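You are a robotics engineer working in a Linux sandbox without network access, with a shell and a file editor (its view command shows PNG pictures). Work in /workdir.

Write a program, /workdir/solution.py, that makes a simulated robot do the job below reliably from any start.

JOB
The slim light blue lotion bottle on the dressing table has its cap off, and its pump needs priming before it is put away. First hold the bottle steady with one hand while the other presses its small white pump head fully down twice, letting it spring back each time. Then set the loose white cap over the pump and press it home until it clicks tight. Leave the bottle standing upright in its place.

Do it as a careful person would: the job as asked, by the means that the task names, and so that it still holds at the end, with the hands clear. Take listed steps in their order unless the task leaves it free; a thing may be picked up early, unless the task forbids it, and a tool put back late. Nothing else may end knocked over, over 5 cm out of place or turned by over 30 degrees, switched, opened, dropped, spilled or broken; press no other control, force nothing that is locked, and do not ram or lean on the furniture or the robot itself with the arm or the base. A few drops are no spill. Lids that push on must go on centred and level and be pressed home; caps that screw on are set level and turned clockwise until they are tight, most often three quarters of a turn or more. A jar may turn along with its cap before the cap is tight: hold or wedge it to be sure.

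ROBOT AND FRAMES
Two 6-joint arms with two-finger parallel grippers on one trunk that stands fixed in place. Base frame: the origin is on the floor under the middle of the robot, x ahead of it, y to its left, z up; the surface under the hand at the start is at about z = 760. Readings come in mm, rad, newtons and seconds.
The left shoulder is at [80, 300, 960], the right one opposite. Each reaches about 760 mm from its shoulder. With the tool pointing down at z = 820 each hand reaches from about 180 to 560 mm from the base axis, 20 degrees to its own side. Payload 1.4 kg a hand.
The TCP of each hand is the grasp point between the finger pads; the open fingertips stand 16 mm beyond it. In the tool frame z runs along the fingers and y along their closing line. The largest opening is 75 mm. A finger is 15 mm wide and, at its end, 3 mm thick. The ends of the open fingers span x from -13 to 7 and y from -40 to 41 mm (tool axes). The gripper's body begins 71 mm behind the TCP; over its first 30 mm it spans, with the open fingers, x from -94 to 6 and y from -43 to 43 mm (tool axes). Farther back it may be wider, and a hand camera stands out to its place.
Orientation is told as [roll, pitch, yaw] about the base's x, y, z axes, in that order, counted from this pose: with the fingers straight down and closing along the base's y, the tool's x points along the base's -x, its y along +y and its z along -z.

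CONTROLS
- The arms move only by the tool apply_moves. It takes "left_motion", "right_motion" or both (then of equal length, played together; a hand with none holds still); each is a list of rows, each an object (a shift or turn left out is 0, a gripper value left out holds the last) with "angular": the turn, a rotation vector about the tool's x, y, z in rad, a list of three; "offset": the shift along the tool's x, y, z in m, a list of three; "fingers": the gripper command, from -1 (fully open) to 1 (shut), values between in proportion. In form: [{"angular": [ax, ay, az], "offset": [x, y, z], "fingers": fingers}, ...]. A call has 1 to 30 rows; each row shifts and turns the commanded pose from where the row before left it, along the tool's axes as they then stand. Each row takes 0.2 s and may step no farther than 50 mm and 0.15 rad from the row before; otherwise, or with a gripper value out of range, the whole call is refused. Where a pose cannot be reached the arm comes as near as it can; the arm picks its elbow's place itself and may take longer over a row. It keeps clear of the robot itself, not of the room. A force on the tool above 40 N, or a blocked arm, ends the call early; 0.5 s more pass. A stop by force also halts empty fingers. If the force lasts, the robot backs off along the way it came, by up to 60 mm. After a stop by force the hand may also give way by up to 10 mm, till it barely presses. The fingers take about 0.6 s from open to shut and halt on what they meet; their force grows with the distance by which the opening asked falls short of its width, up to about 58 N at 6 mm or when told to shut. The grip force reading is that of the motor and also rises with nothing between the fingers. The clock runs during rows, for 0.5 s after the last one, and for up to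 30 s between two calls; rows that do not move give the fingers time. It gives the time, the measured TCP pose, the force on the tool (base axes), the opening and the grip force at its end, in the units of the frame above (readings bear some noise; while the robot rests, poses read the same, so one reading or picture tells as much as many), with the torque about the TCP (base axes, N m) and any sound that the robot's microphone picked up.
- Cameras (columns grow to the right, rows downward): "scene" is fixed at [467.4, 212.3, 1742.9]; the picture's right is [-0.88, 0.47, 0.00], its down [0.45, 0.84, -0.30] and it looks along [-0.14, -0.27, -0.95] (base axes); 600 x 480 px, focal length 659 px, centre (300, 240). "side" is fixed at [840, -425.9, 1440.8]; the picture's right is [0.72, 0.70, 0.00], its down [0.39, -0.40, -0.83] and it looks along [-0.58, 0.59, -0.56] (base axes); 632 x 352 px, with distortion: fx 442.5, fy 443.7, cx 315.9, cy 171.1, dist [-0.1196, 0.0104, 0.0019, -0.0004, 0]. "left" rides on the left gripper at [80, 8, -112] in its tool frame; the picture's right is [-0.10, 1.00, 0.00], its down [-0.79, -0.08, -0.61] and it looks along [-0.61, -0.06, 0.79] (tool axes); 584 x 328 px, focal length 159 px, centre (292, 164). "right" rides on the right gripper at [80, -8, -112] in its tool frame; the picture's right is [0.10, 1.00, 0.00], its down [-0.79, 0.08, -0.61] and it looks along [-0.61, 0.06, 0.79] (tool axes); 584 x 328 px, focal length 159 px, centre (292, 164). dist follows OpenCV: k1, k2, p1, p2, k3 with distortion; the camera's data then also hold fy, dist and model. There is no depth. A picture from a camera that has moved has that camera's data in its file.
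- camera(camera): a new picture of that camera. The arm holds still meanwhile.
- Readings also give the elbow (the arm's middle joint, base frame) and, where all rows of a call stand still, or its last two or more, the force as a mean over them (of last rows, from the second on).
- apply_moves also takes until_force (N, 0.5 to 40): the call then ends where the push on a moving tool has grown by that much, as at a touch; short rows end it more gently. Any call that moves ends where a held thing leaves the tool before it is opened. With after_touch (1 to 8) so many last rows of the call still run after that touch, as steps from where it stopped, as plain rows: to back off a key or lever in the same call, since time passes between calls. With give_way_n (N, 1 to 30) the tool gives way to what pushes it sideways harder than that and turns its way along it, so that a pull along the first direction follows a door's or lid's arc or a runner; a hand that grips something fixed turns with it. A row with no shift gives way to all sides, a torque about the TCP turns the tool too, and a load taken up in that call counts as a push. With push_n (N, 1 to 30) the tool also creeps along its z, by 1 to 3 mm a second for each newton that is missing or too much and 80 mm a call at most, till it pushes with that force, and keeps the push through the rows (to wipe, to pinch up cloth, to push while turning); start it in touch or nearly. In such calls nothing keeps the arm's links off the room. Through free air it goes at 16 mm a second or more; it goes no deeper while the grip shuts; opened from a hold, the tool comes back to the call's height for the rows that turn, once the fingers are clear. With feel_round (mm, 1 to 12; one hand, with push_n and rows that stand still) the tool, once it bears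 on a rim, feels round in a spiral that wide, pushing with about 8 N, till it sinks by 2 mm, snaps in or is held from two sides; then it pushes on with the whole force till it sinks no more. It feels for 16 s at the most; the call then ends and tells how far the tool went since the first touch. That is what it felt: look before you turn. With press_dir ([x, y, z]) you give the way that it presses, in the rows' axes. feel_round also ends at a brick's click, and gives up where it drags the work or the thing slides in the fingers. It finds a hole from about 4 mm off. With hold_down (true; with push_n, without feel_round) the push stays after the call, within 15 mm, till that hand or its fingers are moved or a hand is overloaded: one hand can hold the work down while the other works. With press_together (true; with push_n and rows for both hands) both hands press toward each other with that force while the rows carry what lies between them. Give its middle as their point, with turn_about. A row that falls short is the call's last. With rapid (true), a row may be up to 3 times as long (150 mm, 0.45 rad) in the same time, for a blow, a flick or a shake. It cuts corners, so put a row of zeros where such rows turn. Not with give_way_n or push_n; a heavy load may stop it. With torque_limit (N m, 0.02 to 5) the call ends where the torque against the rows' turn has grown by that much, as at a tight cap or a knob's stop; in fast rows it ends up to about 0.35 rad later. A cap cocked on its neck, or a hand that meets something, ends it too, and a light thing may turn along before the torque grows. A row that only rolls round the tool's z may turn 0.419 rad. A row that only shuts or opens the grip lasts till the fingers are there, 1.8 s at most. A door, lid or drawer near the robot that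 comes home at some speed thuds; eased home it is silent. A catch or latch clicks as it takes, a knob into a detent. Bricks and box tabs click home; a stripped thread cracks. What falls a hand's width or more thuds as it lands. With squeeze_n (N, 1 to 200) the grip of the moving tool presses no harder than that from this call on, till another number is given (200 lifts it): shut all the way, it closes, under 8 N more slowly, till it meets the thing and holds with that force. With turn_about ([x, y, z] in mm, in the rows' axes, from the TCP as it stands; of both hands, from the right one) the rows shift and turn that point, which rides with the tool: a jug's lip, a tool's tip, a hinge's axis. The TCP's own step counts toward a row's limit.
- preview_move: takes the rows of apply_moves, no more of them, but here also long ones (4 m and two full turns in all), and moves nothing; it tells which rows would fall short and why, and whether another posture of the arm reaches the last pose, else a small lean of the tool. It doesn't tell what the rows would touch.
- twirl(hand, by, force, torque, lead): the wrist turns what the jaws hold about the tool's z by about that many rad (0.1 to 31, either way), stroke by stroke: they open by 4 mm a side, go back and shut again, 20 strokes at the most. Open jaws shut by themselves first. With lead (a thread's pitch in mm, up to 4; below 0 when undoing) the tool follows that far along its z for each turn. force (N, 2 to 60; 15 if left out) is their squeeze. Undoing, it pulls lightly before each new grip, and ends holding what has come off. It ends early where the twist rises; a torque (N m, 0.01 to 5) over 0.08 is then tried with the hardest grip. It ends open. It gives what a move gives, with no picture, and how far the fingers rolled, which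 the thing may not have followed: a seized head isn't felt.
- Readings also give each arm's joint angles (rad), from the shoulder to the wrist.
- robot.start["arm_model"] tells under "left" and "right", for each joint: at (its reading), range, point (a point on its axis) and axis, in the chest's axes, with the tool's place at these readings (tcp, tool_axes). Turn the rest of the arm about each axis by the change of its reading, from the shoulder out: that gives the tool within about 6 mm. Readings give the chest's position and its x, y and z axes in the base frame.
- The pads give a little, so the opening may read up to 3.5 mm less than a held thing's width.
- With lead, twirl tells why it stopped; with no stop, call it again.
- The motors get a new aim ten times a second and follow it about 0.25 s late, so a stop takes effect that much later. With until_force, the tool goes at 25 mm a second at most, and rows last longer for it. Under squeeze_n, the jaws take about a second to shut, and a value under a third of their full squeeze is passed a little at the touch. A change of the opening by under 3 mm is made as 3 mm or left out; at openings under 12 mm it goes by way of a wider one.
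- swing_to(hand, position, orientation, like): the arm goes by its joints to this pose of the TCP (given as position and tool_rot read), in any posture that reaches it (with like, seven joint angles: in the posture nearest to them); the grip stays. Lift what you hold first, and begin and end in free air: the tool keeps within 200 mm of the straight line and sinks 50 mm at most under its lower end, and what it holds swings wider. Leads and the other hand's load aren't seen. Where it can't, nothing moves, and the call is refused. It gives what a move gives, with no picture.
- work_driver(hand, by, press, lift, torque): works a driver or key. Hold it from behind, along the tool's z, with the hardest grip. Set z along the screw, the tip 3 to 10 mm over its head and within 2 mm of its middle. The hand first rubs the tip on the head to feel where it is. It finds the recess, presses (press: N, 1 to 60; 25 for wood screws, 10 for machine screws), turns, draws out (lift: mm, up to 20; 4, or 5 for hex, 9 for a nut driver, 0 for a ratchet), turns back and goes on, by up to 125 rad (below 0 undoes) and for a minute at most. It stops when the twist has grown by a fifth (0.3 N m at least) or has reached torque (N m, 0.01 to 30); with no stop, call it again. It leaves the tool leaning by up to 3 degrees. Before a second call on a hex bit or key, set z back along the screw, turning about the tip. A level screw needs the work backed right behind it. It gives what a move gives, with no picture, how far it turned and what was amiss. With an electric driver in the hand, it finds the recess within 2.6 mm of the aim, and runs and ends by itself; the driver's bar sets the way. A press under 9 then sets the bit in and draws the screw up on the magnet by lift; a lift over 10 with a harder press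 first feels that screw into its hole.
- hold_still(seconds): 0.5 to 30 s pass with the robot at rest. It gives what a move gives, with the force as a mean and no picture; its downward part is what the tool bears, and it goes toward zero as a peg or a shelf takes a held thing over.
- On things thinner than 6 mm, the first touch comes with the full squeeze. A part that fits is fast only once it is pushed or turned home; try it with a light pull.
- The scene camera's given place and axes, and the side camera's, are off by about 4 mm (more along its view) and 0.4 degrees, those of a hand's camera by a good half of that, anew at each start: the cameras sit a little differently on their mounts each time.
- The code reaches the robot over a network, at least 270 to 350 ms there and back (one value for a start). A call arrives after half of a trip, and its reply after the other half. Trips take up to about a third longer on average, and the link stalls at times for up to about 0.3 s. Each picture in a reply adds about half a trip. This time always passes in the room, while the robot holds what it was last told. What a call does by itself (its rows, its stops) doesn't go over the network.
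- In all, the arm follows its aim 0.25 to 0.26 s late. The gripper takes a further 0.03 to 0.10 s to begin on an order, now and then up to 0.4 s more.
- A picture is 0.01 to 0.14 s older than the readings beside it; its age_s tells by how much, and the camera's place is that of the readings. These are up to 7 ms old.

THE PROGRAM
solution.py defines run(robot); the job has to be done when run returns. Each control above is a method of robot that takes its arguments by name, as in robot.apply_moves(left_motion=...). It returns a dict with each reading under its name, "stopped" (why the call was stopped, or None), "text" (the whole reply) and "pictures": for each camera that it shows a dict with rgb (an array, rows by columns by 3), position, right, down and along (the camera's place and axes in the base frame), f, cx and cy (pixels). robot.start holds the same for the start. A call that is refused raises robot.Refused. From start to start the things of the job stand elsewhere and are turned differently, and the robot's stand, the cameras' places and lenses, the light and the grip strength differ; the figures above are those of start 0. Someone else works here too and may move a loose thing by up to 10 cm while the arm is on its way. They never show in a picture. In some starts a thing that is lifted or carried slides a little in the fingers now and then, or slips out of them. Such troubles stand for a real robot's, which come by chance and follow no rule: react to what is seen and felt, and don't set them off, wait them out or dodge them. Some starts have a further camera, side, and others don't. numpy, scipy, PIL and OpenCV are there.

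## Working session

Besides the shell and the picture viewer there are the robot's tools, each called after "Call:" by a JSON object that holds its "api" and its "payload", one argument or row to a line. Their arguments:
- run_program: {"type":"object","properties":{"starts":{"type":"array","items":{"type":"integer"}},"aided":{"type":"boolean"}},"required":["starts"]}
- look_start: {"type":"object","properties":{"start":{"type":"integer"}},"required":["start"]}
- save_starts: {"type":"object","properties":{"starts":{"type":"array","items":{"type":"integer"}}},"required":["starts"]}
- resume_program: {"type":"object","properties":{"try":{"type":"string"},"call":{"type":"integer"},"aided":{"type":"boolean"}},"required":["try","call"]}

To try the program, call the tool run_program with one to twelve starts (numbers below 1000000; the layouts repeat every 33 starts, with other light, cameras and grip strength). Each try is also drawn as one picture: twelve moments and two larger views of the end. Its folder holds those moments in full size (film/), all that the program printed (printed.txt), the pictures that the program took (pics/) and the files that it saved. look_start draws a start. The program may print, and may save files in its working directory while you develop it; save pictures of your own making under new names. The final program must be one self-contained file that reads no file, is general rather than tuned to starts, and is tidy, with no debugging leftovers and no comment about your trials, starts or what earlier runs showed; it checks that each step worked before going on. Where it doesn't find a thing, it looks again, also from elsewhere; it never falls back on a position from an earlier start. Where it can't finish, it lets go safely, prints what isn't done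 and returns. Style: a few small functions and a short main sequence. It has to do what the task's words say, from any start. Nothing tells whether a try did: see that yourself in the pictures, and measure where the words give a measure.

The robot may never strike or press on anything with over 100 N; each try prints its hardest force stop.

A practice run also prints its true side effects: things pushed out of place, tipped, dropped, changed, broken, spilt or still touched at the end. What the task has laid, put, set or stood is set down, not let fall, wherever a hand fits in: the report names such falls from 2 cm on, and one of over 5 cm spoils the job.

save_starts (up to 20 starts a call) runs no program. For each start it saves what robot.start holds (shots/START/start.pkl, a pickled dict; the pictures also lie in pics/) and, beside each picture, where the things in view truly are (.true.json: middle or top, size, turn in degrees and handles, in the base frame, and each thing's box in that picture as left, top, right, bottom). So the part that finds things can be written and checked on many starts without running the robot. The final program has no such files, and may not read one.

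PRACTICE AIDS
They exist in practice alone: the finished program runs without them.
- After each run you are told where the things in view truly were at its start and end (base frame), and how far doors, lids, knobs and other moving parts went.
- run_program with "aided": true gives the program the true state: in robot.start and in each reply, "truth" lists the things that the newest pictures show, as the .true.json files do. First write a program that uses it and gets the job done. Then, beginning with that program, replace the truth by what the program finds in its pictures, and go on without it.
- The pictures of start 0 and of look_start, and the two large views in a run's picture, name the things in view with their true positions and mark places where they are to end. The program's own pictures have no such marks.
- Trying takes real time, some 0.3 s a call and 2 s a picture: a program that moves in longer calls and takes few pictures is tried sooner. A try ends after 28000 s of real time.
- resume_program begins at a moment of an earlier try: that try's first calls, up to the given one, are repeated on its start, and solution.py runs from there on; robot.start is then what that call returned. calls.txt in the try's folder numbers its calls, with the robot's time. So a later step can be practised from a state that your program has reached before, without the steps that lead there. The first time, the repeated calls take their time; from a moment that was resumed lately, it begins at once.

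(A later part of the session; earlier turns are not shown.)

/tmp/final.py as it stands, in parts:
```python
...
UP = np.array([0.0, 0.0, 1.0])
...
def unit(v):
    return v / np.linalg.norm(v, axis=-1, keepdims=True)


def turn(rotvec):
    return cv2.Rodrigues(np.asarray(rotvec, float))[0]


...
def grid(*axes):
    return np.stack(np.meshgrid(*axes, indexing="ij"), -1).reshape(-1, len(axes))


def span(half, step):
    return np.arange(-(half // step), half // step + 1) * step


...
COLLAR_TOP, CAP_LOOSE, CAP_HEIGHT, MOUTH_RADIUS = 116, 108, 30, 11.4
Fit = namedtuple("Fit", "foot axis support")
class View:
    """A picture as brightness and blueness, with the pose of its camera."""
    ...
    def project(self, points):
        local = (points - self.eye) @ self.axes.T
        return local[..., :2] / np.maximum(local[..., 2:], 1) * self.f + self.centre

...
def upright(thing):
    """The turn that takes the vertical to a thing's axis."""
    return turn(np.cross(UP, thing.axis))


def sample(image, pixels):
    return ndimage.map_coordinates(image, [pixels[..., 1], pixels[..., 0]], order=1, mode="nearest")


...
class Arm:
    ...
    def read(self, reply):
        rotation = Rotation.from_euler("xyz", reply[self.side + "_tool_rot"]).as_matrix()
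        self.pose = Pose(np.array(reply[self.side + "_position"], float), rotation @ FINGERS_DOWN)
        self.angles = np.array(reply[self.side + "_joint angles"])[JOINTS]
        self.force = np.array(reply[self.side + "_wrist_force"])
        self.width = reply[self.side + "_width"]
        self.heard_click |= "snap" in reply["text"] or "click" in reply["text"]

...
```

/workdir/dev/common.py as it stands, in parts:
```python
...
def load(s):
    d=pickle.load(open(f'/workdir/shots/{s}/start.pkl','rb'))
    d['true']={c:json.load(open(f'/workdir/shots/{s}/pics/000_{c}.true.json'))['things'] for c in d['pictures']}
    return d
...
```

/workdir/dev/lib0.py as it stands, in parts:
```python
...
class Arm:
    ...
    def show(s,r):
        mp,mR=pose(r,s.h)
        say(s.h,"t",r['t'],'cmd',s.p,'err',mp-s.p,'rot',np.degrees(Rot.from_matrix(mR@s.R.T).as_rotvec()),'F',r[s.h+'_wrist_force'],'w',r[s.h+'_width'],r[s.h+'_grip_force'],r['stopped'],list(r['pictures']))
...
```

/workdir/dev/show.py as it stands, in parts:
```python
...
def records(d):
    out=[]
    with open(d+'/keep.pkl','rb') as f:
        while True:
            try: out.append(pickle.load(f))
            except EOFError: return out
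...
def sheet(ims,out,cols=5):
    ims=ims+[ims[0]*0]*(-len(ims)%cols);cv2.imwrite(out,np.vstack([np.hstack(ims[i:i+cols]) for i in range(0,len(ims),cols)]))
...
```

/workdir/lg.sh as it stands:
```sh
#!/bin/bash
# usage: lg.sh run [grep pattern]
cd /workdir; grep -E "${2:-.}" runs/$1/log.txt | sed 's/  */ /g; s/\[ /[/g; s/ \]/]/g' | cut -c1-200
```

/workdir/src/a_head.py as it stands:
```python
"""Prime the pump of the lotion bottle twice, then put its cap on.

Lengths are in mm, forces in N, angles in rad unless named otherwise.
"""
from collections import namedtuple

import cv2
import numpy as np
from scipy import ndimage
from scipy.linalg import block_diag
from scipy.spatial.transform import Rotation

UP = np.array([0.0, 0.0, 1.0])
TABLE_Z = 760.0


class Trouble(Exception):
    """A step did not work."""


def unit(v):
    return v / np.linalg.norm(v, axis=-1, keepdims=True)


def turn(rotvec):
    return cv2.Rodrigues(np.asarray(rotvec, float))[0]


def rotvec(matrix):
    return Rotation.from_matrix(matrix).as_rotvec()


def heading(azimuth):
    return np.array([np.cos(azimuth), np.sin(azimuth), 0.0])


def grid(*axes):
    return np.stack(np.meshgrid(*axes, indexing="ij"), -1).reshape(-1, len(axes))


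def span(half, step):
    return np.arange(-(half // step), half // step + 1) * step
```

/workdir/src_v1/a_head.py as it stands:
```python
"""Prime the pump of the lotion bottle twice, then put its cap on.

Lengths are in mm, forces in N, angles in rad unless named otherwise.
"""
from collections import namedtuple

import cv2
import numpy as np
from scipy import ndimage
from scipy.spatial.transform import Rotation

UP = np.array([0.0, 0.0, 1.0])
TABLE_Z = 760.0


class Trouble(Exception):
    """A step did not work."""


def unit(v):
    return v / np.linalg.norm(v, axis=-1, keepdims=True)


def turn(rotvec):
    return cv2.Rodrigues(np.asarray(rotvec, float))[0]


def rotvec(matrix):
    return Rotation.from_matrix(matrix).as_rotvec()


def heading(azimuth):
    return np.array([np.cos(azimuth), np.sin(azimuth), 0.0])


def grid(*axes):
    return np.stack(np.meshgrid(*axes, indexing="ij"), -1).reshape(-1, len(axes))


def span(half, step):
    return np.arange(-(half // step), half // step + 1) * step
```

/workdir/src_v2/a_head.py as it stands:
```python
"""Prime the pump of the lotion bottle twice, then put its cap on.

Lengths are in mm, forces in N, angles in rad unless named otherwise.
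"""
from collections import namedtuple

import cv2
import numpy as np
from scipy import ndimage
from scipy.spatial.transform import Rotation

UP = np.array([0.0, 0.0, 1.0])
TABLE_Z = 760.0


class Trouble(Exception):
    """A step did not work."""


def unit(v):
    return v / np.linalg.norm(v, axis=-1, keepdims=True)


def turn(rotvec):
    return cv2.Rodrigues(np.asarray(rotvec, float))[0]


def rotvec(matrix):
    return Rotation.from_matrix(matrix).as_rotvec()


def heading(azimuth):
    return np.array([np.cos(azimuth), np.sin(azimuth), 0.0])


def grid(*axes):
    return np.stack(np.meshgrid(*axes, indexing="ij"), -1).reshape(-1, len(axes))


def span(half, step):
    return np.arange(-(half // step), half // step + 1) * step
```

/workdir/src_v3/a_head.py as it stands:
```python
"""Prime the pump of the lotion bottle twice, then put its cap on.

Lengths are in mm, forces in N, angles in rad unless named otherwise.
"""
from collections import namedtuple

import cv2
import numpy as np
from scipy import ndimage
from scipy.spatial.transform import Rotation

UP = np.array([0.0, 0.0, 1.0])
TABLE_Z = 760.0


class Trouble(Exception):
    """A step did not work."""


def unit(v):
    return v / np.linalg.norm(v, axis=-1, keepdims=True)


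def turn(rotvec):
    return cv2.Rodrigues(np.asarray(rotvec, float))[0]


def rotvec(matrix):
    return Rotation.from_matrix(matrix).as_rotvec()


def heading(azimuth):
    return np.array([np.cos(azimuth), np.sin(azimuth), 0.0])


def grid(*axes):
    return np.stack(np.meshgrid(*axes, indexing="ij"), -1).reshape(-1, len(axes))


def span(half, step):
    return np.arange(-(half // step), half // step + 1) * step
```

View /workdir/runs/037_start205/film.png

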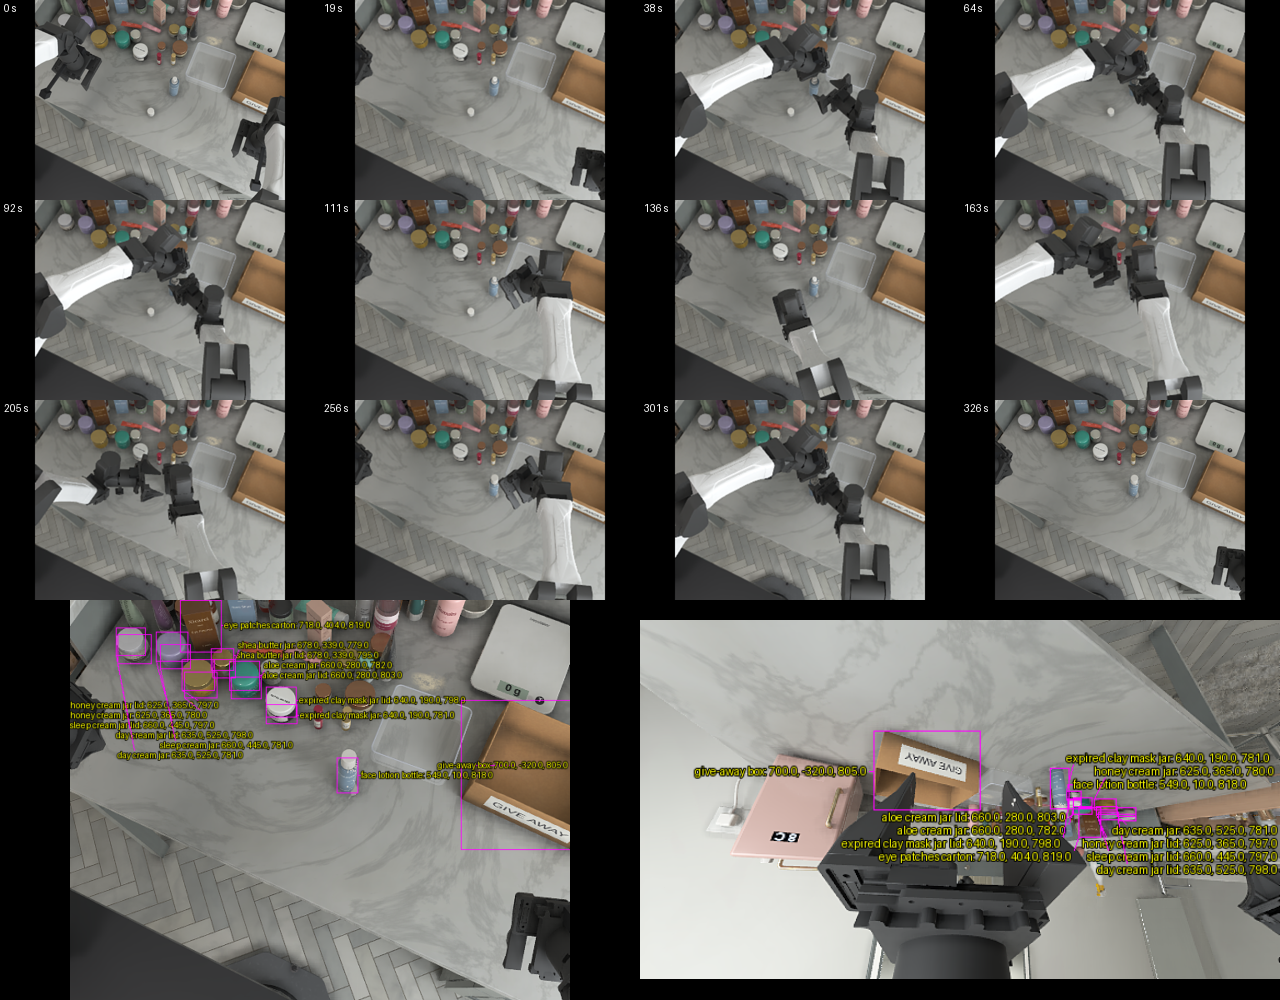

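Call:
{"api": "run_program", "payload": {
  "starts": [201,203,207,210,211],
  "aided": true
}}

```text
start 201: the program ran to its end; ended at 431 s after 305 calls; force stops 0; side effects: none; picture: runs/038_start201/film.png
truly, at the start (base frame, mm): face lotion bottle middle [432.0, -73.0, 818.0], turned 90.0 degrees; face lotion bottle pump middle [432.0, -73.0, 886.0], slid to -0.0 (shut 0.0, open 4.0); honey cream jar lid middle [625.0, 365.0, 797.0], turned -75.0 degrees; honey cream jar middle [625.0, 365.0, 780.0], turned -75.0 degrees; aloe cream jar lid middle [660.0, 280.0, 803.0], turned -15.0 degrees; face lotion bottle cap middle [440.0, 50.0, 775.0], turned -90.0 degrees; expired clay mask jar lid middle [640.0, 190.0, 798.0], turned -90.0 degrees; aloe cream jar middle [660.0, 280.0, 782.0], turned -15.0 degrees; expired clay mask jar middle [640.0, 190.0, 781.0], turned -90.0 degrees; shea butter jar lid middle [678.0, 339.0, 795.0], turned -16.0 degrees; shea butter jar middle [678.0, 339.0, 779.0], turned -16.0 degrees; sleep cream jar lid middle [660.0, 445.0, 797.0], turned -132.0 degrees; lip balm stick cap middle [640.0, 110.0, 816.0], turned -90.0 degrees; give-away box middle [700.0, -320.0, 805.0], turned -92.0 degrees; sleep cream jar middle [660.0, 445.0, 781.0], turned -132.0 degrees; lip balm stick middle [640.0, 110.0, 792.0], turned -90.0 degrees
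truly, at the end (base frame, mm): face lotion bottle middle [434.0, -75.0, 818.0], turned 92.0 degrees; face lotion bottle pump middle [434.0, -75.0, 886.0], slid to -0.0 (shut 0.0, open 4.0); face lotion bottle cap middle [434.0, -75.0, 882.0], turned -105.0 degrees; honey cream jar lid middle [625.0, 365.0, 797.0], turned -75.0 degrees; honey cream jar middle [625.0, 365.0, 780.0], turned -75.0 degrees; aloe cream jar lid middle [660.0, 280.0, 803.0], turned -15.0 degrees; sleep cream jar lid middle [660.0, 445.0, 797.0], turned -132.0 degrees; aloe cream jar middle [660.0, 280.0, 782.0], turned -15.0 degrees; shea butter jar lid middle [678.0, 339.0, 795.0], turned -16.0 degrees; expired clay mask jar lid middle [640.0, 190.0, 798.0], turned -90.0 degrees; sleep cream jar middle [660.0, 445.0, 781.0], turned -132.0 degrees; day cream jar lid middle [635.0, 525.0, 798.0], turned -40.0 degrees; shea butter jar middle [678.0, 339.0, 779.0], turned -16.0 degrees; expired clay mask jar middle [640.0, 190.0, 781.0], turned -90.0 degrees; day cream jar middle [635.0, 525.0, 781.0], turned -40.0 degrees; retinol cream jar lid middle [357.0, 679.0, 794.0], turned 0.0 degrees
truly, parts that move: face lotion bottle pump slides from 0 (shut) to 4 (open) mm: -0 at the start, -0 to 4 on the way, -0 at the end
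The pump is primed and the cap is on tight.

start 203: the program ran to its end; ended at 308 s after 184 calls; force stops 0; side effects: none; picture: runs/038_start203/film.png
truly, at the start (base frame, mm): face lotion bottle middle [591.0, 119.0, 818.0], turned 135.0 degrees; face lotion bottle pump middle [591.0, 119.0, 886.0], slid to -0.0 (shut 0.0, open 4.0); face lotion bottle cap middle [540.0, 100.0, 775.0], turned -90.0 degrees; expired clay mask jar lid middle [740.0, 240.0, 798.0], turned -90.0 degrees; honey cream jar lid middle [725.0, 415.0, 797.0], turned -75.0 degrees; expired clay mask jar middle [740.0, 240.0, 781.0], turned -90.0 degrees; honey cream jar middle [725.0, 415.0, 780.0], turned -75.0 degrees; aloe cream jar lid middle [760.0, 330.0, 803.0], turned -15.0 degrees; lip balm stick cap middle [740.0, 160.0, 816.0], turned -90.0 degrees; aloe cream jar middle [760.0, 330.0, 782.0], turned -15.0 degrees; lip balm stick middle [740.0, 160.0, 792.0], turned -90.0 degrees; shea butter jar lid middle [778.0, 389.0, 795.0], turned -16.0 degrees; shea butter jar middle [778.0, 389.0, 779.0], turned -16.0 degrees; lip balm stick cap middle [760.0, 110.0, 816.0], turned -70.0 degrees; give-away box middle [800.0, -270.0, 805.0], turned -92.0 degrees; enzyme mask jar lid middle [802.0, 294.0, 783.0], turned 5.0 degrees
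truly, at the end (base frame, mm): face lotion bottle middle [600.0, 119.0, 818.0], turned 133.0 degrees; face lotion bottle pump middle [600.0, 119.0, 886.0], slid to -0.0 (shut 0.0, open 4.0); face lotion bottle cap middle [600.0, 119.0, 882.0], turned -132.0 degrees; honey cream jar lid middle [725.0, 415.0, 797.0], turned -75.0 degrees; honey cream jar middle [725.0, 415.0, 780.0], turned -75.0 degrees; expired clay mask jar lid middle [740.0, 240.0, 798.0], turned -90.0 degrees; aloe cream jar lid middle [760.0, 330.0, 803.0], turned -15.0 degrees; retinol cream jar lid middle [457.0, 729.0, 794.0], turned 0.0 degrees; expired clay mask jar middle [740.0, 240.0, 781.0], turned -90.0 degrees; aloe cream jar middle [760.0, 330.0, 782.0], turned -15.0 degrees; lip scrub jar lid middle [392.0, 747.0, 775.0], turned 111.0 degrees; lip balm stick cap middle [740.0, 160.0, 816.0], turned -90.0 degrees; slotted basket middle [365.0, 736.0, 755.0], turned -90.0 degrees; shea butter jar lid middle [778.0, 389.0, 795.0], turned -16.0 degrees; lip scrub jar middle [396.0, 745.0, 763.0], turned 111.0 degrees
truly, parts that move: face lotion bottle pump slides from 0 (shut) to 4 (open) mm: -0 at the start, -0 to 4 on the way, -0 at the end
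The pump is primed and the cap is on tight.

start 207: the program ran to its end; ended at 600 s after 450 calls; force stops 0; side effects: none; picture: runs/038_start207/film.png
truly, at the start (base frame, mm): face lotion bottle middle [542.0, -31.0, 818.0], turned -8.0 degrees; face lotion bottle pump middle [542.0, -31.0, 886.0], slid to -0.0 (shut 0.0, open 4.0); honey cream jar lid middle [625.0, 315.0, 797.0], turned -75.0 degrees; honey cream jar middle [625.0, 315.0, 780.0], turned -75.0 degrees; aloe cream jar lid middle [660.0, 230.0, 803.0], turned -15.0 degrees; sleep cream jar lid middle [660.0, 395.0, 797.0], turned -132.0 degrees; aloe cream jar middle [660.0, 230.0, 782.0], turned -15.0 degrees; shea butter jar lid middle [678.0, 289.0, 795.0], turned -16.0 degrees; sleep cream jar middle [660.0, 395.0, 781.0], turned -132.0 degrees; shea butter jar middle [678.0, 289.0, 779.0], turned -16.0 degrees; day cream jar lid middle [635.0, 475.0, 798.0], turned -40.0 degrees; expired clay mask jar lid middle [640.0, 140.0, 798.0], turned -90.0 degrees; day cream jar middle [635.0, 475.0, 781.0], turned -40.0 degrees; expired clay mask jar middle [640.0, 140.0, 781.0], turned -90.0 degrees; face lotion bottle cap middle [440.0, 0.0, 775.0], turned -90.0 degrees; give-away box middle [700.0, -370.0, 805.0], turned -92.0 degrees
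truly, at the end (base frame, mm): face lotion bottle middle [539.0, -35.0, 818.0], turned -9.0 degrees; face lotion bottle pump middle [539.0, -35.0, 886.0], slid to -0.0 (shut 0.0, open 4.0); honey cream jar lid middle [625.0, 315.0, 797.0], turned -75.0 degrees; honey cream jar middle [625.0, 315.0, 780.0], turned -75.0 degrees; day cream jar lid middle [635.0, 475.0, 798.0], turned -40.0 degrees; sleep cream jar lid middle [660.0, 395.0, 797.0], turned -132.0 degrees; sleep cream jar middle [660.0, 395.0, 781.0], turned -132.0 degrees; day cream jar middle [635.0, 475.0, 781.0], turned -40.0 degrees; aloe cream jar lid middle [660.0, 230.0, 803.0], turned -15.0 degrees; shea butter jar lid middle [678.0, 289.0, 795.0], turned -16.0 degrees; aloe cream jar middle [660.0, 230.0, 782.0], turned -15.0 degrees; shea butter jar middle [678.0, 289.0, 779.0], turned -16.0 degrees; face lotion bottle cap middle [539.0, -35.0, 882.0], turned -109.0 degrees; eye patches carton middle [718.0, 354.0, 819.0], turned -53.0 degrees; expired clay mask jar lid middle [640.0, 140.0, 798.0], turned -90.0 degrees; after sun tube middle [688.0, 498.0, 831.0], turned 74.0 degrees
truly, parts that move: face lotion bottle pump slides from 0 (shut) to 4 (open) mm: -0 at the start, -0 to 4 on the way, -0 at the end
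Trouble: the cap does not go over the collar
The pump is primed and the cap is on tight.

start 210: the program ran to its end; ended at 285 s after 178 calls; force stops 0; side effects: none; picture: runs/038_start210/film.png
truly, at the start (base frame, mm): face lotion bottle middle [455.0, -28.0, 818.0], turned 45.0 degrees; face lotion bottle pump middle [455.0, -28.0, 886.0], slid to -0.0 (shut 0.0, open 4.0); face lotion bottle cap middle [440.0, 100.0, 775.0], turned -90.0 degrees; expired clay mask jar lid middle [640.0, 240.0, 798.0], turned -90.0 degrees; honey cream jar lid middle [625.0, 415.0, 797.0], turned -75.0 degrees; expired clay mask jar middle [640.0, 240.0, 781.0], turned -90.0 degrees; aloe cream jar lid middle [660.0, 330.0, 803.0], turned -15.0 degrees; honey cream jar middle [625.0, 415.0, 780.0], turned -75.0 degrees; aloe cream jar middle [660.0, 330.0, 782.0], turned -15.0 degrees; lip balm stick cap middle [640.0, 160.0, 816.0], turned -90.0 degrees; lip balm stick middle [640.0, 160.0, 792.0], turned -90.0 degrees; shea butter jar lid middle [678.0, 389.0, 795.0], turned -16.0 degrees; give-away box middle [700.0, -270.0, 805.0], turned -92.0 degrees; shea butter jar middle [678.0, 389.0, 779.0], turned -16.0 degrees; enzyme mask jar lid middle [702.0, 294.0, 783.0], turned 5.0 degrees; enzyme mask jar middle [702.0, 294.0, 773.0], turned 5.0 degrees
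truly, at the end (base frame, mm): face lotion bottle middle [459.0, -31.0, 818.0], turned 45.0 degrees; face lotion bottle pump middle [459.0, -31.0, 886.0], slid to -0.0 (shut 0.0, open 4.0); honey cream jar lid middle [625.0, 415.0, 797.0], turned -75.0 degrees; honey cream jar middle [625.0, 415.0, 780.0], turned -75.0 degrees; aloe cream jar lid middle [660.0, 330.0, 803.0], turned -15.0 degrees; face lotion bottle cap middle [459.0, -31.0, 882.0], turned -102.0 degrees; expired clay mask jar lid middle [640.0, 240.0, 798.0], turned -90.0 degrees; aloe cream jar middle [660.0, 330.0, 782.0], turned -15.0 degrees; expired clay mask jar middle [640.0, 240.0, 781.0], turned -90.0 degrees; shea butter jar lid middle [678.0, 389.0, 795.0], turned -16.0 degrees; sleep cream jar lid middle [660.0, 495.0, 797.0], turned -132.0 degrees; lip balm stick cap middle [640.0, 160.0, 816.0], turned -90.0 degrees; shea butter jar middle [678.0, 389.0, 779.0], turned -16.0 degrees; sleep cream jar middle [660.0, 495.0, 781.0], turned -132.0 degrees; lip balm stick middle [640.0, 160.0, 792.0], turned -90.0 degrees; give-away box middle [700.0, -270.0, 805.0], turned -92.0 degrees
truly, parts that move: face lotion bottle pump slides from 0 (shut) to 4 (open) mm: -0 at the start, -0 to 4 on the way, -0 at the end
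The pump is primed and the cap is on tight.

start 211: the program ran to its end; ended at 480 s after 311 calls; force stops 0; side effects: none; picture: runs/038_start211/film.png
truly, at the start (base frame, mm): face lotion bottle middle [576.0, -91.0, 818.0], turned 144.0 degrees; face lotion bottle pump middle [576.0, -91.0, 886.0], slid to -0.0 (shut 0.0, open 4.0); honey cream jar lid middle [675.0, 315.0, 797.0], turned -75.0 degrees; honey cream jar middle [675.0, 315.0, 780.0], turned -75.0 degrees; aloe cream jar lid middle [710.0, 230.0, 803.0], turned -15.0 degrees; face lotion bottle cap middle [490.0, 0.0, 775.0], turned -90.0 degrees; aloe cream jar middle [710.0, 230.0, 782.0], turned -15.0 degrees; sleep cream jar lid middle [710.0, 395.0, 797.0], turned -132.0 degrees; shea butter jar lid middle [728.0, 289.0, 795.0], turned -16.0 degrees; expired clay mask jar lid middle [690.0, 140.0, 798.0], turned -90.0 degrees; sleep cream jar middle [710.0, 395.0, 781.0], turned -132.0 degrees; retinol cream jar lid middle [407.0, 629.0, 794.0], turned 0.0 degrees; shea butter jar middle [728.0, 289.0, 779.0], turned -16.0 degrees; day cream jar lid middle [685.0, 475.0, 798.0], turned -40.0 degrees; expired clay mask jar middle [690.0, 140.0, 781.0], turned -90.0 degrees; day cream jar middle [685.0, 475.0, 781.0], turned -40.0 degrees
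truly, at the end (base frame, mm): face lotion bottle middle [576.0, -87.0, 818.0], turned 145.0 degrees; retinol cream jar lid middle [407.0, 629.0, 794.0], turned 0.0 degrees; long lip serum pen cap middle [305.0, 614.0, 753.0], turned -93.0 degrees; face lotion bottle cap middle [576.0, -87.0, 882.0], turned -96.0 degrees; honey cream jar lid middle [675.0, 315.0, 797.0], turned -75.0 degrees; lip balm tin lid middle [364.0, 631.0, 746.0], turned -90.0 degrees; honey cream jar middle [675.0, 315.0, 780.0], turned -75.0 degrees; lip mask jar lid middle [462.0, 639.0, 764.0], turned -90.0 degrees; slotted basket middle [315.0, 636.0, 755.0], turned -90.0 degrees; eye cream jar lid middle [499.0, 621.0, 756.0], turned -90.0 degrees; day cream jar lid middle [685.0, 475.0, 798.0], turned -40.0 degrees; sleep cream jar lid middle [710.0, 395.0, 797.0], turned -132.0 degrees; renewing serum bottle dropper middle [372.0, 698.0, 786.0], turned -90.0 degrees; day cream jar middle [685.0, 475.0, 781.0], turned -40.0 degrees; essence bottle cap middle [415.0, 701.0, 809.0], turned -90.0 degrees; sleep cream jar middle [710.0, 395.0, 781.0], turned -132.0 degrees
truly, parts that move: face lotion bottle pump slides from 0 (shut) to 4 (open) mm: -0 at the start, -0 to 4 on the way, -0 at the end
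Trouble: the right hand cannot reach its place
Trouble: there is no way to reach the pump
The pump is primed and the cap is on tight.
```

```bash
cd /workdir; python3 dev/sum.py 038 | sed 's/.*|| pick/pick/' | cut -c1-900; ./lg.sh 038_start201 'ALIGN|CROSS|HOOK|SEAT|DRIFT|GRIP' | cut -c1-110 | head -64
```

```text
pick right [40 38] 28 || cap [30 37 -60] dr7,-1,-9 MOVED[9,4,0] al10 sk3 h-0,-0,-0,-0,-0 -0.2 121.7 (6,117) e5 T 4,-0,117.5 Bt 0.0,0.0; dr8,-2,-10 MOVED[10,5,0] al9 sk0 h-0,0,-0,-0,-0 1.1 120.1 (5,116) e3 T 3,2,118.5 Bt 0.0,0.0; dr1,2,-3 MOVED[9,4,0] al14 sk9 h-1,-1,-2,-1,0 -0.3 108.9 (1,108) e1 T 0,0,109.5 Bt 0.0,0.0; || hold left [-65 55 26] bare0.02 aim(1,1)2 13N snap 22N slid[-29. -18.] MOVED[-26,-15,0] || END 2 True d3 z882] tilt 0
pick left [20 50] 24 || cap [-20 50 60] dr2,1,0 MOVED[9,-2,0] al8 sk7 h0,-0,0,-0,-0 -0.2 109.3 (0,109) e2 T 0,0,108.5 Bt 0.0,0.0; || hold right [55 -65 42] bare0.03 aim(0,-0)2 snap 14N slid[-9. 5.] || END 2 True d9 z882] tilt 0
pick right [40 38] 32 || cap [30 39 -60] dr-1,1,-8 MOVED[10,4,0] al15 sk14 h0,0,0,0,0 -1.1 120.0 (7,115) e3 T 2,-0,118.5 Bt 0.0,0.0; dr2,0,-4 al9 sk5 h1,1,0,1,1 0.3 118.6 (5,115) e3 T 0,1,118.5 Bt 0.0,0.0; MOVED[8,3,0] dr-3,-1,-9 al12 sk3 h1,0,1,1,1 0.8 117.4 (4,115) e5 T -1,0,118.5 Bt 0.0,0.0; dr2,1,-6 MOVED[8,2,0] al11 sk10 h1,0,1,1,1 -2.6 123.8 (8,116) e4 T 7,-2,116.5 Bt 0.0,0.0; !!the cap does not go over the collar!! || cap [30 37 -60] dr1,1,-3 MOVED[8,6,0] al13 sk15 h-0,0,-0,3,0 -0.2 108.6 (-0,109) e2 T -2,0,110.5 Bt 0.0,0.0; || hold right [65 -55 44] bare0.03 aim(4,-7)4 12N snap 19N slid[-30. -14.] MOVED[-30,-11,0] || END 2 True d5 z882] tilt 0
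pick left [-30 38] 52 || cap [-40 37 50] dr-6,4,6 al8 sk3 h0,-0,-0,-0,0 0.8 110.4 (3,108) e3 T 0,0,109.5 Bt 0.0,0.0; || hold right [55 -65 26] bare0.03 aim(1,-3)3 snap 12N slid[-3. 3.] || END 2 True d5 z882] tilt 0
pick right [30 38] 61 || cap [20 38 -60] dr-3,-3,2 MOVED[7,6,0] al13 sk17 h0,-1,-1,-0,-1 -0.1 107.8 (2,107) e1 T -1,-1,109.5 Bt 0.0,0.0; || hold right [65 -55 54] bare0.03 aim(2,-2)2 14N snap 20N slid[-18. -9.] MOVED[-15,-5,0] || END 2 True d4 z882] tilt 0
CROSS [0.3 0.5 0.4] 0.8
GRIP [13.5 -0.1 16.6] 37.1 0.8
GRIP [14.5 -0.2 17.1] 37.1 0.79
CROSS [-1.5 -1. -0.1] 0.6
ALIGN V [-3.2 1.2 142.3] 3 T -2,0,143.5 Bt 0.0,0.0 Ct 1 Fz -0
GRIP [15. -0.1 17.5] 33.7 0.76
CROSS [4.9 3.2 -2.4] 0.64
ALIGN V [0.4 -0.2 138.7] 9 T -7,-0,138.5 Bt 0.0,0.0 Ct 17 Fz -0
GRIP [16.9 -0.5 18.7] 42.3 0.58
CROSS [1.2 0.8 1.2] 0.69
ALIGN V [-3.1 -2.7 141.4] 3 T -12,-2,140.5 Bt 0.0,0.0 Ct 26 Fz -1
GRIP [15.9 -0.3 18.1] 38.8 0.64
CROSS [-0.1 -0.1 1.6] 0.61
ALIGN V [-3.2 0.3 144.7] 0 T -11,1,143.5 Bt 0.0,0.0 Ct 23 Fz -0
GRIP [16.2 -0.5 18.2] 38.8 0.63
CROSS [1.5 1. 0.8] 0.71
ALIGN V [-0.9 0.9 123.6] 0 T -9,1,122.5 Bt 0.0,0.0 Ct 23 Fz 4
GRIP [16. -0.5 18.] 38.9 0.63
CROSS [-0.3 -0.2 0.9] 0.68
ALIGN V [-3.2 0.6 117.5] 0 T -10,0,116.5 Bt 0.0,0.0 Ct 23 Fz 1
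GRIP [15.6 -0.2 17.7] 38.8 0.53
CROSS [-0.4 -0.3 2.5] 0.34
ALIGN V [-1. -0.3 120.1] 0 T -7,-0,117.5 Bt 0.0,0.0 Ct 22 Fz -0
GRIP [15.9 -0.1 17.8] 38.8 0.61
CROSS [1.6 1.1 -4.7] 0.44
ALIGN V [-0.2 -0.7 110.7] 0 T -6,-1,115.5 Bt 0.0,0.0 Ct 22 Fz 1
GRIP [15.7 -0.2 17.7] 38.8 0.57
CROSS [-1.9 -1.3 2.3] 0.54
ALIGN V [-2.4 -1.2 122.6] 0 T -9,-1,120.5 Bt 0.0,0.0 Ct 22 Fz -1
GRIP [15.5 -0.3 17.5] 38.8 0.55
CROSS [1. 0.7 -5.] 0.42
ALIGN V [-0.1 -1.2 111.8] 0 T -7,-0,116.5 Bt 0.0,0.0 Ct 22 Fz 2
DRIFT [6.7 -1.4 -9.1]
HOOK -0.0 T -6,-0,120.5 Bt 0.0,0.0 Ct 22 Fz 2
HOOK -0.0 T 0,1,119.5 Bt 0.0,0.0 Ct 16 Fz 2
HOOK -0.1 T 3,1,118.5 Bt 0.0,0.0 Ct 13 Fz 2
HOOK -0.3 T 4,-0,117.5 Bt 0.0,0.0 Ct 8 Fz 2
HOOK -0.4 T 4,-0,117.5 Bt 0.0,0.0 Ct 6 Fz 2
GRIP [16.3 0.2 17.8] 38.8 0.49
SEAT -0.2 121.7 (6,117) e5 T 4,-0,117.5 Bt 0.0,0.0 Ct 6 Fz 1
GRIP [16.1 0.4 17.7] 38.8 0.63
CROSS [0.6 0.4 0.6] 0.71
ALIGN V [-1.7 -0.5 140.9] 0 T -5,-1,141.5 Bt 0.0,0.0 Ct 5 Fz -4
GRIP [16. -0. 17.6] 38.8 0.57
CROSS [3.6 2.4 -1.4] 0.67
ALIGN V [-0.7 -1.9 139.5] 5 T -8,-1,138.5 Bt 0.0,0.0 Ct 22 Fz 0
GRIP [15.2 -0.1 17.1] 33.7 0.8
CROSS [-0.9 -0.6 0.6] 0.64
ALIGN V [-4.3 1. 143.7] 5 T -11,2,143.5 Bt 0.0,0.0 Ct 17 Fz -1
GRIP [18. -0.6 18.8] 38.8 0.67
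CROSS [2.7 1.7 3.6] 0.37
ALIGN V [-0.5 1.2 123.3] 0 T -8,1,120.5 Bt 0.0,0.0 Ct 27 Fz 2
GRIP [18.1 -0.1 18.8] 38.8 0.61
CROSS [1.7 1.1 3.6] 0.62
ALIGN V [-3.3 0.3 116.6] 0 T -11,1,114.5 Bt 0.0,0.0 Ct 27 Fz 3
GRIP [15.5 -0.4 17.3] 38.8 0.62
CROSS [1.8 1.2 -4.6] 0.44
ALIGN V [-1.1 0.7 111.5] 0 T -9,1,115.5 Bt 0.0,0.0 Ct 27 Fz -1
GRIP [17.6 -0.2 18.5] 38.8 0.63
CROSS [-0.8 -0.4 -5.9] 0.54
ALIGN V [-0.8 0. 111.] 0 T -9,1,119.5 Bt 0.0,0.0 Ct 27 Fz -4
GRIP [18.1 -0.8 18.8] 38.8 0.58
CROSS [-1.2 -0.9 3.8] 0.51
ALIGN V [0.4 -1.5 126.2] 0 T -10,-1,126.5 Bt 0.0,0.0 Ct 27 Fz 1
```

```bash
cd /workdir; cat dev/t24.py; python3 dev/t24.py 038_start201 $(seq 0 19) 2>&1 | tail -3
```

```text
# watcher's views with the mouth fit: run, indices
import sys,glob
exec(open('/workdir/dev/show.py').read().split("if __name__")[0])
ims=[]
for d in sorted(glob.glob('/workdir/runs/'+sys.argv[1]+'*')):
  R=[r for r in records(d) if 'mouth' in r]
  for i in map(int,sys.argv[2:]):
    if i>=len(R): continue
    r=R[i];v=View(r['watch']);foot,axis,sup=r['mouth']
    c=v.project(foot);z=6;size=250
    M=np.array([[-z,0,size/2+z*c[0]],[0,-z,size/2+z*c[1]]],float)
    im=cv2.warpAffine(np.ascontiguousarray(r['watch']['rgb'][...,::-1]),M,(size,size),flags=cv2.INTER_CUBIC)
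    a=np.linspace(0,6.28,30);P=foot+11.6*np.c_[np.cos(a),np.sin(a),0*a]@turn(np.cross(UP,axis)).T
    for p in v.project(P): cv2.circle(im,tuple(map(int,np.round(M@np.r_[p,1]))),1,(0,0,255),-1)
    cv2.putText(im,f"{i} {sup:.2f}",(3,13),0,0.45,(0,255,255),1);ims.append(im)
sheet(ims,'/tmp/m.png',6)
```

View /tmp/m.png

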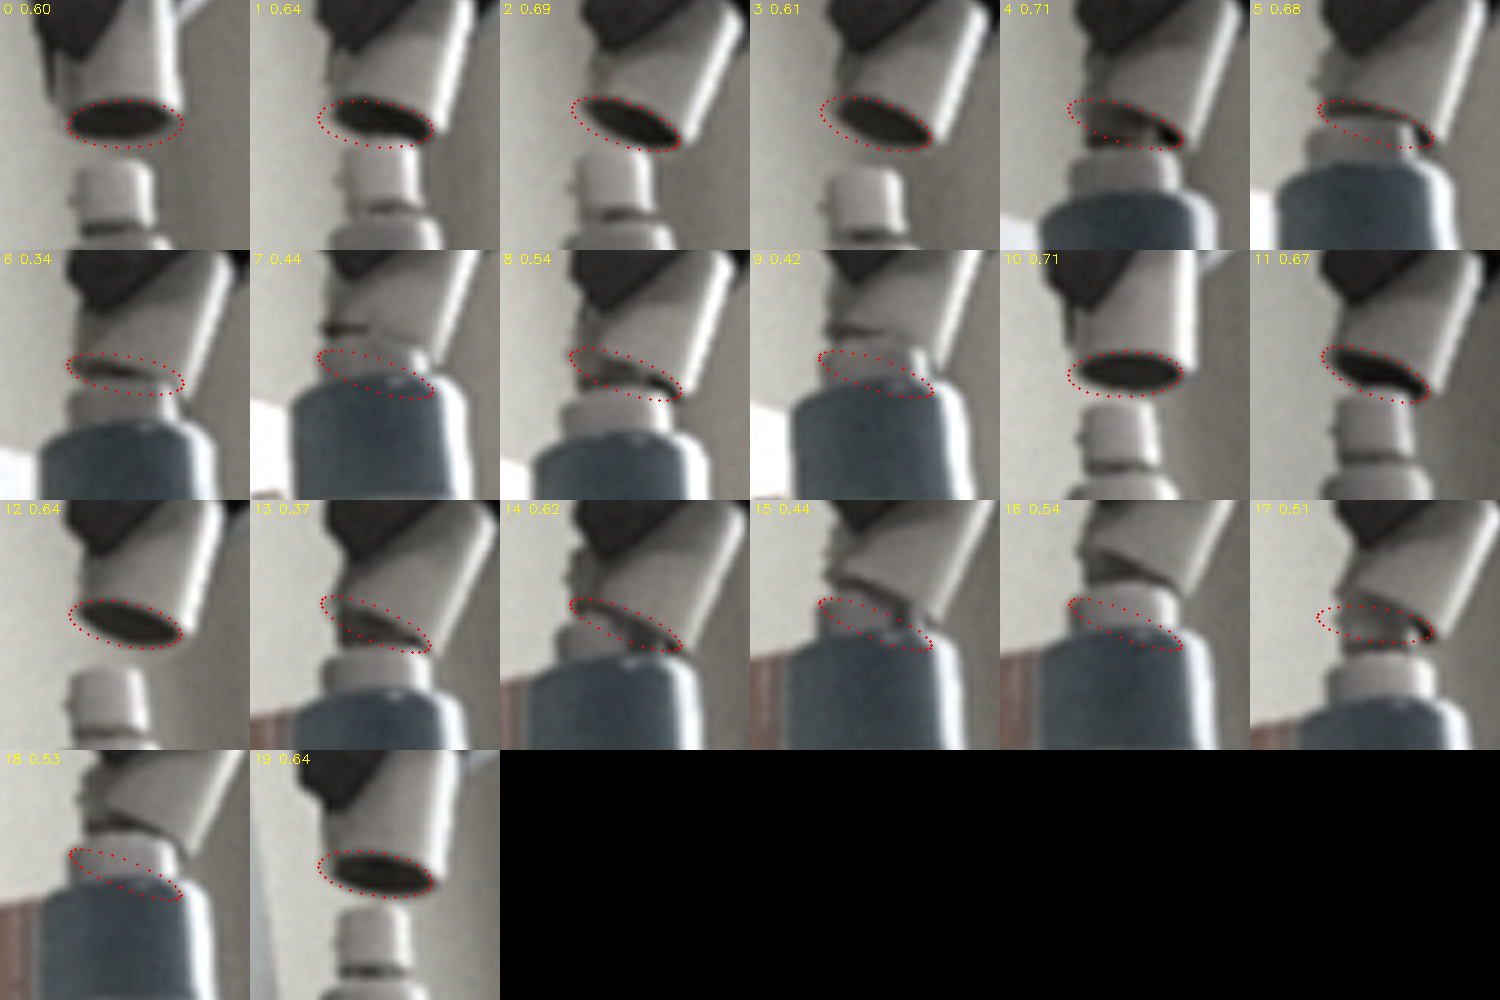

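```bash
cd /workdir; cat > dev/t45.py <<'EOF'
# collects the watcher's views with the true rim, in the watcher's bottle frame
import sys,glob
exec(open('/workdir/dev/show.py').read().split("if __name__")[0])
out=[];shown=False
for d in sorted(glob.glob('/workdir/runs/03[1-68]*')):
    R=records(d)
    for i,r in enumerate(R):
        if 'mouth' not in r: continue
        b=R[i-1];T={t['name']:t for t in b['truth'] or []}
        if 'face lotion bottle cap' not in T or 'face lotion bottle pump' not in T: continue
        C,P=T['face lotion bottle cap'],T['face lotion bottle pump']
        if not shown: print(C,P);shown=True
        pic=dict(r['watch']);out.append(dict(run=d[-12:],pic=pic,bottle=b['fit'],guess=r['guess'],doubt=r['doubt'],mouth=r['mouth'],C=C,P=P))
print(len(out));pickle.dump(out,open('/tmp/mouths.pkl','wb'))
EOF
python3 dev/t45.py
```

```text
{'name': 'face lotion bottle cap', 'centre': [366.0, -148.0, 917.0], 'size': [25.0, 25.0, 30.0], 'yaw': -100.0, 'tilt': 0, 'foot_top_z': [902.0, 932.0]} {'name': 'face lotion bottle pump', 'centre': [369.0, -144.0, 886.0], 'handles': [[369.0, -144.0, 893.0]], 'moves': 'slides', 'axis': [0.0, 0.0, -1.0], 'now': -0.0, 'shut_open': [0.0, 4.0]}
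693
```

```bash
cd /workdir; cat > dev/t46.py <<'EOF'
import sys,glob
from multiprocessing import Pool
exec(open('/workdir/dev/show.py').read().split("if __name__")[0])
def KEEP(**k): pass
np.set_printoptions(precision=1,suppress=True,linewidth=200)
M=pickle.load(open('/tmp/mouths.pkl','rb'))
exec(open('/workdir/dev/mouth_variants.py').read())
def truth(m):
    b=Fit(*m['bottle']);ax=-np.array(m['P']['axis']);g=Fit(*m['guess'])
    tilt=np.radians(m['C']['tilt']);L=upright(b)
    toB=turn(np.cross(ax,UP))
    d=(g.axis@L)*[1,1,0];d=unit(d)
    a=UP*np.cos(tilt)+d*np.sin(tilt)
    rim=toB@(np.array(m['C']['centre'])-15*a-(np.array(m['P']['centre'])-126.5*ax))
    return Fit(b.foot+L@rim,L@toB@a,1),rim[2]
def work(m):
    v=View(m['pic']);t,h=truth(m);g=Fit(*m['guess']);b=Fit(*m['bottle']);res=[]
    ray=unit(t.foot-v.eye);side=unit(np.cross(b.axis,ray));side*=np.sign(side@g.axis) if m['C']['tilt']>10 else 1
    n=np.cross(side,b.axis)
    for f in [lambda *a:g]+VARIANTS:
        e=f(v,g,m['doubt'],b)
        if e is None: res.append([np.nan]*3);continue
        p=v.eye+(e.foot-v.eye)*((t.foot-v.eye)@n)/((e.foot-v.eye)@n)
        res.append([(p-t.foot)@side,(p-t.foot)@b.axis,np.degrees(np.arcsin(e.axis@side)-np.arcsin(t.axis@side))])
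    return h,m['C']['tilt'],m['doubt'],res
if __name__=='__main__':
    with Pool(2) as p: R=p.map(work,M,20)
    pickle.dump(R,open('/tmp/t46.pkl','wb'))
    h,t,dbt=(np.array([r[k] for r in R]) for k in range(3));E=np.array([r[3] for r in R])
    for name,pick in (('high tipped',(dbt>6)&(t>10)),('high level',(dbt>6)&(t<=10)),('mid',(dbt<6)&(h>120.5)),('low',(dbt<6)&(h<=120.5))):
        print(name,pick.sum())
        for k in range(E.shape[1]):
            e=E[pick,k];ok=~np.isnan(e[:,0]);e=e[ok]
            if len(e): print('  ',k,'none',(~ok).sum(),'med',np.median(e,0),'sd',e.std(0),'p95',np.percentile(np.abs(e-np.median(e,0)),95,axis=0),'max',np.abs(e-np.median(e,0)).max(0))
EOF
cat > dev/mouth_variants.py <<'EOF'
def make(arc=1.9,shrinks=(0,),floor=None,prior=0,n=21,thr=0.3,rollstep=0.03):
  def f(view,guess,doubt,bottle):
    ray = unit(guess.foot - view.eye)
    side = unit(np.cross(guess.axis, ray))
    frame = np.array([side, guess.axis, np.cross(guess.axis, side)])
    A=arc if doubt>6 else 1.9
    slopes = np.linspace(-A, A, n)
    normals = np.c_[np.sin(slopes), np.cos(slopes), 0 * slopes]
    rim = MOUTH_RADIUS * unit(np.c_[np.sin(slopes), 0 * slopes, (ray @ guess.axis) * np.cos(slopes)])
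    offs=grid(span(doubt, 0.25), span(doubt, 0.5))
    places = guess.foot + offs @ frame[:2]
    if floor:
        ok=(places-bottle.foot)@bottle.axis>floor;places,offs=places[ok],offs[ok]
        if not ok.any(): return None
    found = []
    for roll in span(0.033 * doubt, rollstep):
      axes = frame @ turn(roll * frame[2])
      for s in shrinks:
        outer, inner = (sample(view.light, view.project(places[:, None] + (rim + (step-s) * normals) @ axes)) for step in (1.2, -1.2))
        scores = (outer - inner).mean(1)-prior*np.linalg.norm(offs,axis=1)*(doubt<6)
        found.append(Fit(places[scores.argmax()], axes[1], scores.max()))
    mouth = max(found, key=lambda fit: fit.support)
    return mouth if mouth.support > thr else None
  return f
VARIANTS=[make(),make(floor=114),make(shrinks=(0,0.6,1.2),floor=114),make(arc=2.9,floor=114,prior=0.03),make(arc=2.9,shrinks=(0,0.6,1.2),floor=114,thr=0.4)]
EOF
time OMP_NUM_THREADS=1 OPENBLAS_NUM_THREADS=1 python3 dev/t46.py
```

```text
high tipped 70
   0 none 0 med [-0.1 -0.2 -2. ] sd [3.1 2.2 4. ] p95 [7.  3.7 8.3] max [ 8.9  8.7 15.5]
   1 none 0 med [-0.3 -0.6 -1.8] sd [2.4 1.7 5.5] p95 [ 4.9  3.4 11.8] max [ 9.2  7.5 22.6]
   2 none 0 med [-0.3 -0.6 -1.8] sd [2.4 1.7 5.5] p95 [ 4.9  3.4 11.8] max [ 9.2  7.5 22.6]
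   3 none 0 med [ 0.2 -0.2 -1.8] sd [1.9 1.7 5.1] p95 [4.4 4.2 9.3] max [ 8.   7.1 19.1]
   4 none 0 med [-0.2 -0.  -0.2] sd [2.3 1.7 5.9] p95 [ 4.7  3.8 14.4] max [ 9.2  6.8 24.1]
   5 none 0 med [-0.2 -0.3 -1.8] sd [1.9 1.7 4.4] p95 [4.7 4.3 8.9] max [ 8.4  7.1 19.1]
high level 162
   0 none 0 med [ 1.  -0.5  0. ] sd [2.5 2.4 1.6] p95 [5.  5.7 4. ] max [6.9 9.4 6.3]
   1 none 0 med [ 0.6 -0.5  0.6] sd [1.7 2.2 5.7] p95 [ 3.5  7.3 11.9] max [ 4.8  8.9 22.1]
   2 none 0 med [ 0.6 -0.5  0.6] sd [1.7 2.2 5.7] p95 [ 3.5  7.3 11.9] max [ 4.8  8.9 22.1]
   3 none 0 med [0.6 0.3 0.5] sd [1.4 2.  5.1] p95 [ 2.9  6.4 10.6] max [ 4.4  9.1 20.3]
   4 none 0 med [ 0.6 -0.1 -0.1] sd [1.5 2.  5.3] p95 [ 3.4  6.9 11.9] max [ 4.5  8.4 21.4]
   5 none 0 med [ 0.6 -0.1  0.2] sd [1.4 2.1 4.2] p95 [3.  7.  9.3] max [ 4.4  9.9 13.1]
mid 167
   0 none 0 med [-1.1 -0.6 -2.1] sd [2.1 1.5 3.2] p95 [4.7 3.4 7.2] max [10.6  5.3  8.2]
   1 none 0 med [-1.2  0.2 -2.2] sd [1.5 1.8 5.5] p95 [ 2.8  2.3 10.3] max [ 9.8 10.3 15.2]
   2 none 1 med [-1.2  0.2 -2.2] sd [1.5 1.6 5.5] p95 [ 2.8  2.3 10.3] max [ 9.8  8.8 15.1]
   3 none 0 med [-0.9  0.1 -3.5] sd [1.5 1.6 6.6] p95 [ 3.   2.3 12.9] max [ 9.6  9.1 15.3]
   4 none 7 med [-1.2 -0.1 -3.6] sd [1.5 1.4 5.9] p95 [ 2.3  2.2 11.4] max [ 9.8  7.2 15.2]
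   5 none 3 med [-0.9  0.2 -3.4] sd [1.5 1.5 6.5] p95 [ 3.   2.3 12.9] max [ 9.6  6.9 15.4]
low 294
   0 none 0 med [-0.6 -0.3 -1.7] sd [1.7 1.3 3. ] p95 [3.6 2.9 7.3] max [8.7 5.8 8.4]
   1 none 4 med [-0.4  0.3 -2.6] sd [1.4 2.4 4.9] p95 [ 3.   6.3 10.1] max [ 5.2 10.  15.9]
   2 none 4 med [-0.4  0.5 -2.8] sd [1.4 1.8 5.1] p95 [ 3.1  3.8 10.3] max [ 5.2  9.9 15.4]
   3 none 3 med [-0.2  0.6 -1.2] sd [1.5 1.7 5.3] p95 [ 3.   3.7 11.8] max [ 9.5  8.8 15.9]
   4 none 13 med [-0.4  0.2 -2.9] sd [1.4 1.6 4.9] p95 [ 2.8  3.8 10.2] max [ 8.4  7.7 15.4]
   5 none 13 med [-0.2  0.6 -1.2] sd [1.5 1.7 5.2] p95 [ 3.   3.7 11.7] max [ 9.4  8.7 15.9]
real	6m28.815s
user	12m20.448s
sys	0m0.990s
```

```bash
cd /workdir; cat > dev/t47.py <<'EOF'
import sys
exec(open('/workdir/dev/t46.py').read().split("if __name__")[0])
R=pickle.load(open('/tmp/t46.pkl','rb'));k=int(sys.argv[1]);col=int(sys.argv[2]);mode=sys.argv[3]
h,t,dbt=(np.array([r[j] for r in R]) for j in range(3));E=np.array([r[3] for r in R])
pick={'high':dbt>6,'mid':(dbt<6)&(h>120.5),'low':(dbt<6)&(h<=120.5)}[mode]
order=np.argsort(-np.nan_to_num(np.abs(E[:,k,col]))*pick);ims=[];seen={}
for i in order:
    m=M[i];seen[m['run']]=seen.get(m['run'],0)+1
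    if seen[m['run']]>2: continue
    v=View(m['pic']);T,_=truth(m);e=VARIANTS[k-1](v,Fit(*m['guess']),m['doubt'],Fit(*m['bottle']))
    c=v.project(T.foot);z=5;size=220
    A=np.array([[-z,0,size/2+z*c[0]],[0,-z,size/2+z*c[1]]],float)
    im=cv2.warpAffine(np.ascontiguousarray(m['pic']['rgb'][...,::-1]),A,(size,size),flags=cv2.INTER_CUBIC)
    a=np.linspace(0,6.28,24)
    for f,colr in ((T,(0,255,0)),(e,(0,0,255))):
        for p in v.project(f.foot+11.4*np.c_[np.cos(a),np.sin(a),0*a]@turn(np.cross(UP,f.axis)).T): cv2.circle(im,tuple(map(int,np.round(A@np.r_[p,1]))),1,colr,-1)
    cv2.putText(im,f"{m['run'][:3]}/{m['run'][-3:]} {E[i,k,col]:.0f} s{e.support:.2f} t{t[i]}",(3,13),0,0.45,(0,255,255),1);ims.append(im)
    if len(ims)==18: break
sheet(ims,'/tmp/m.png',6)
EOF
python3 dev/t47.py 5 2 high
```

```text
Traceback (most recent call last):
  File "/workdir/dev/t47.py", line 2, in <module>
    exec(open('/workdir/dev/t46.py').read().split("if __name__")[0])
    ~~~~^^^^^^^^^^^^^^^^^^^^^^^^^^^^^^^^^^^^^^^^^^^^^^^^^^^^^^^^^^^^
  File "<string>", line 3
    exec(open('/workdir/dev/show.py').read().split("
                                                   ^
SyntaxError: unterminated string literal (detected at line 3)
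```

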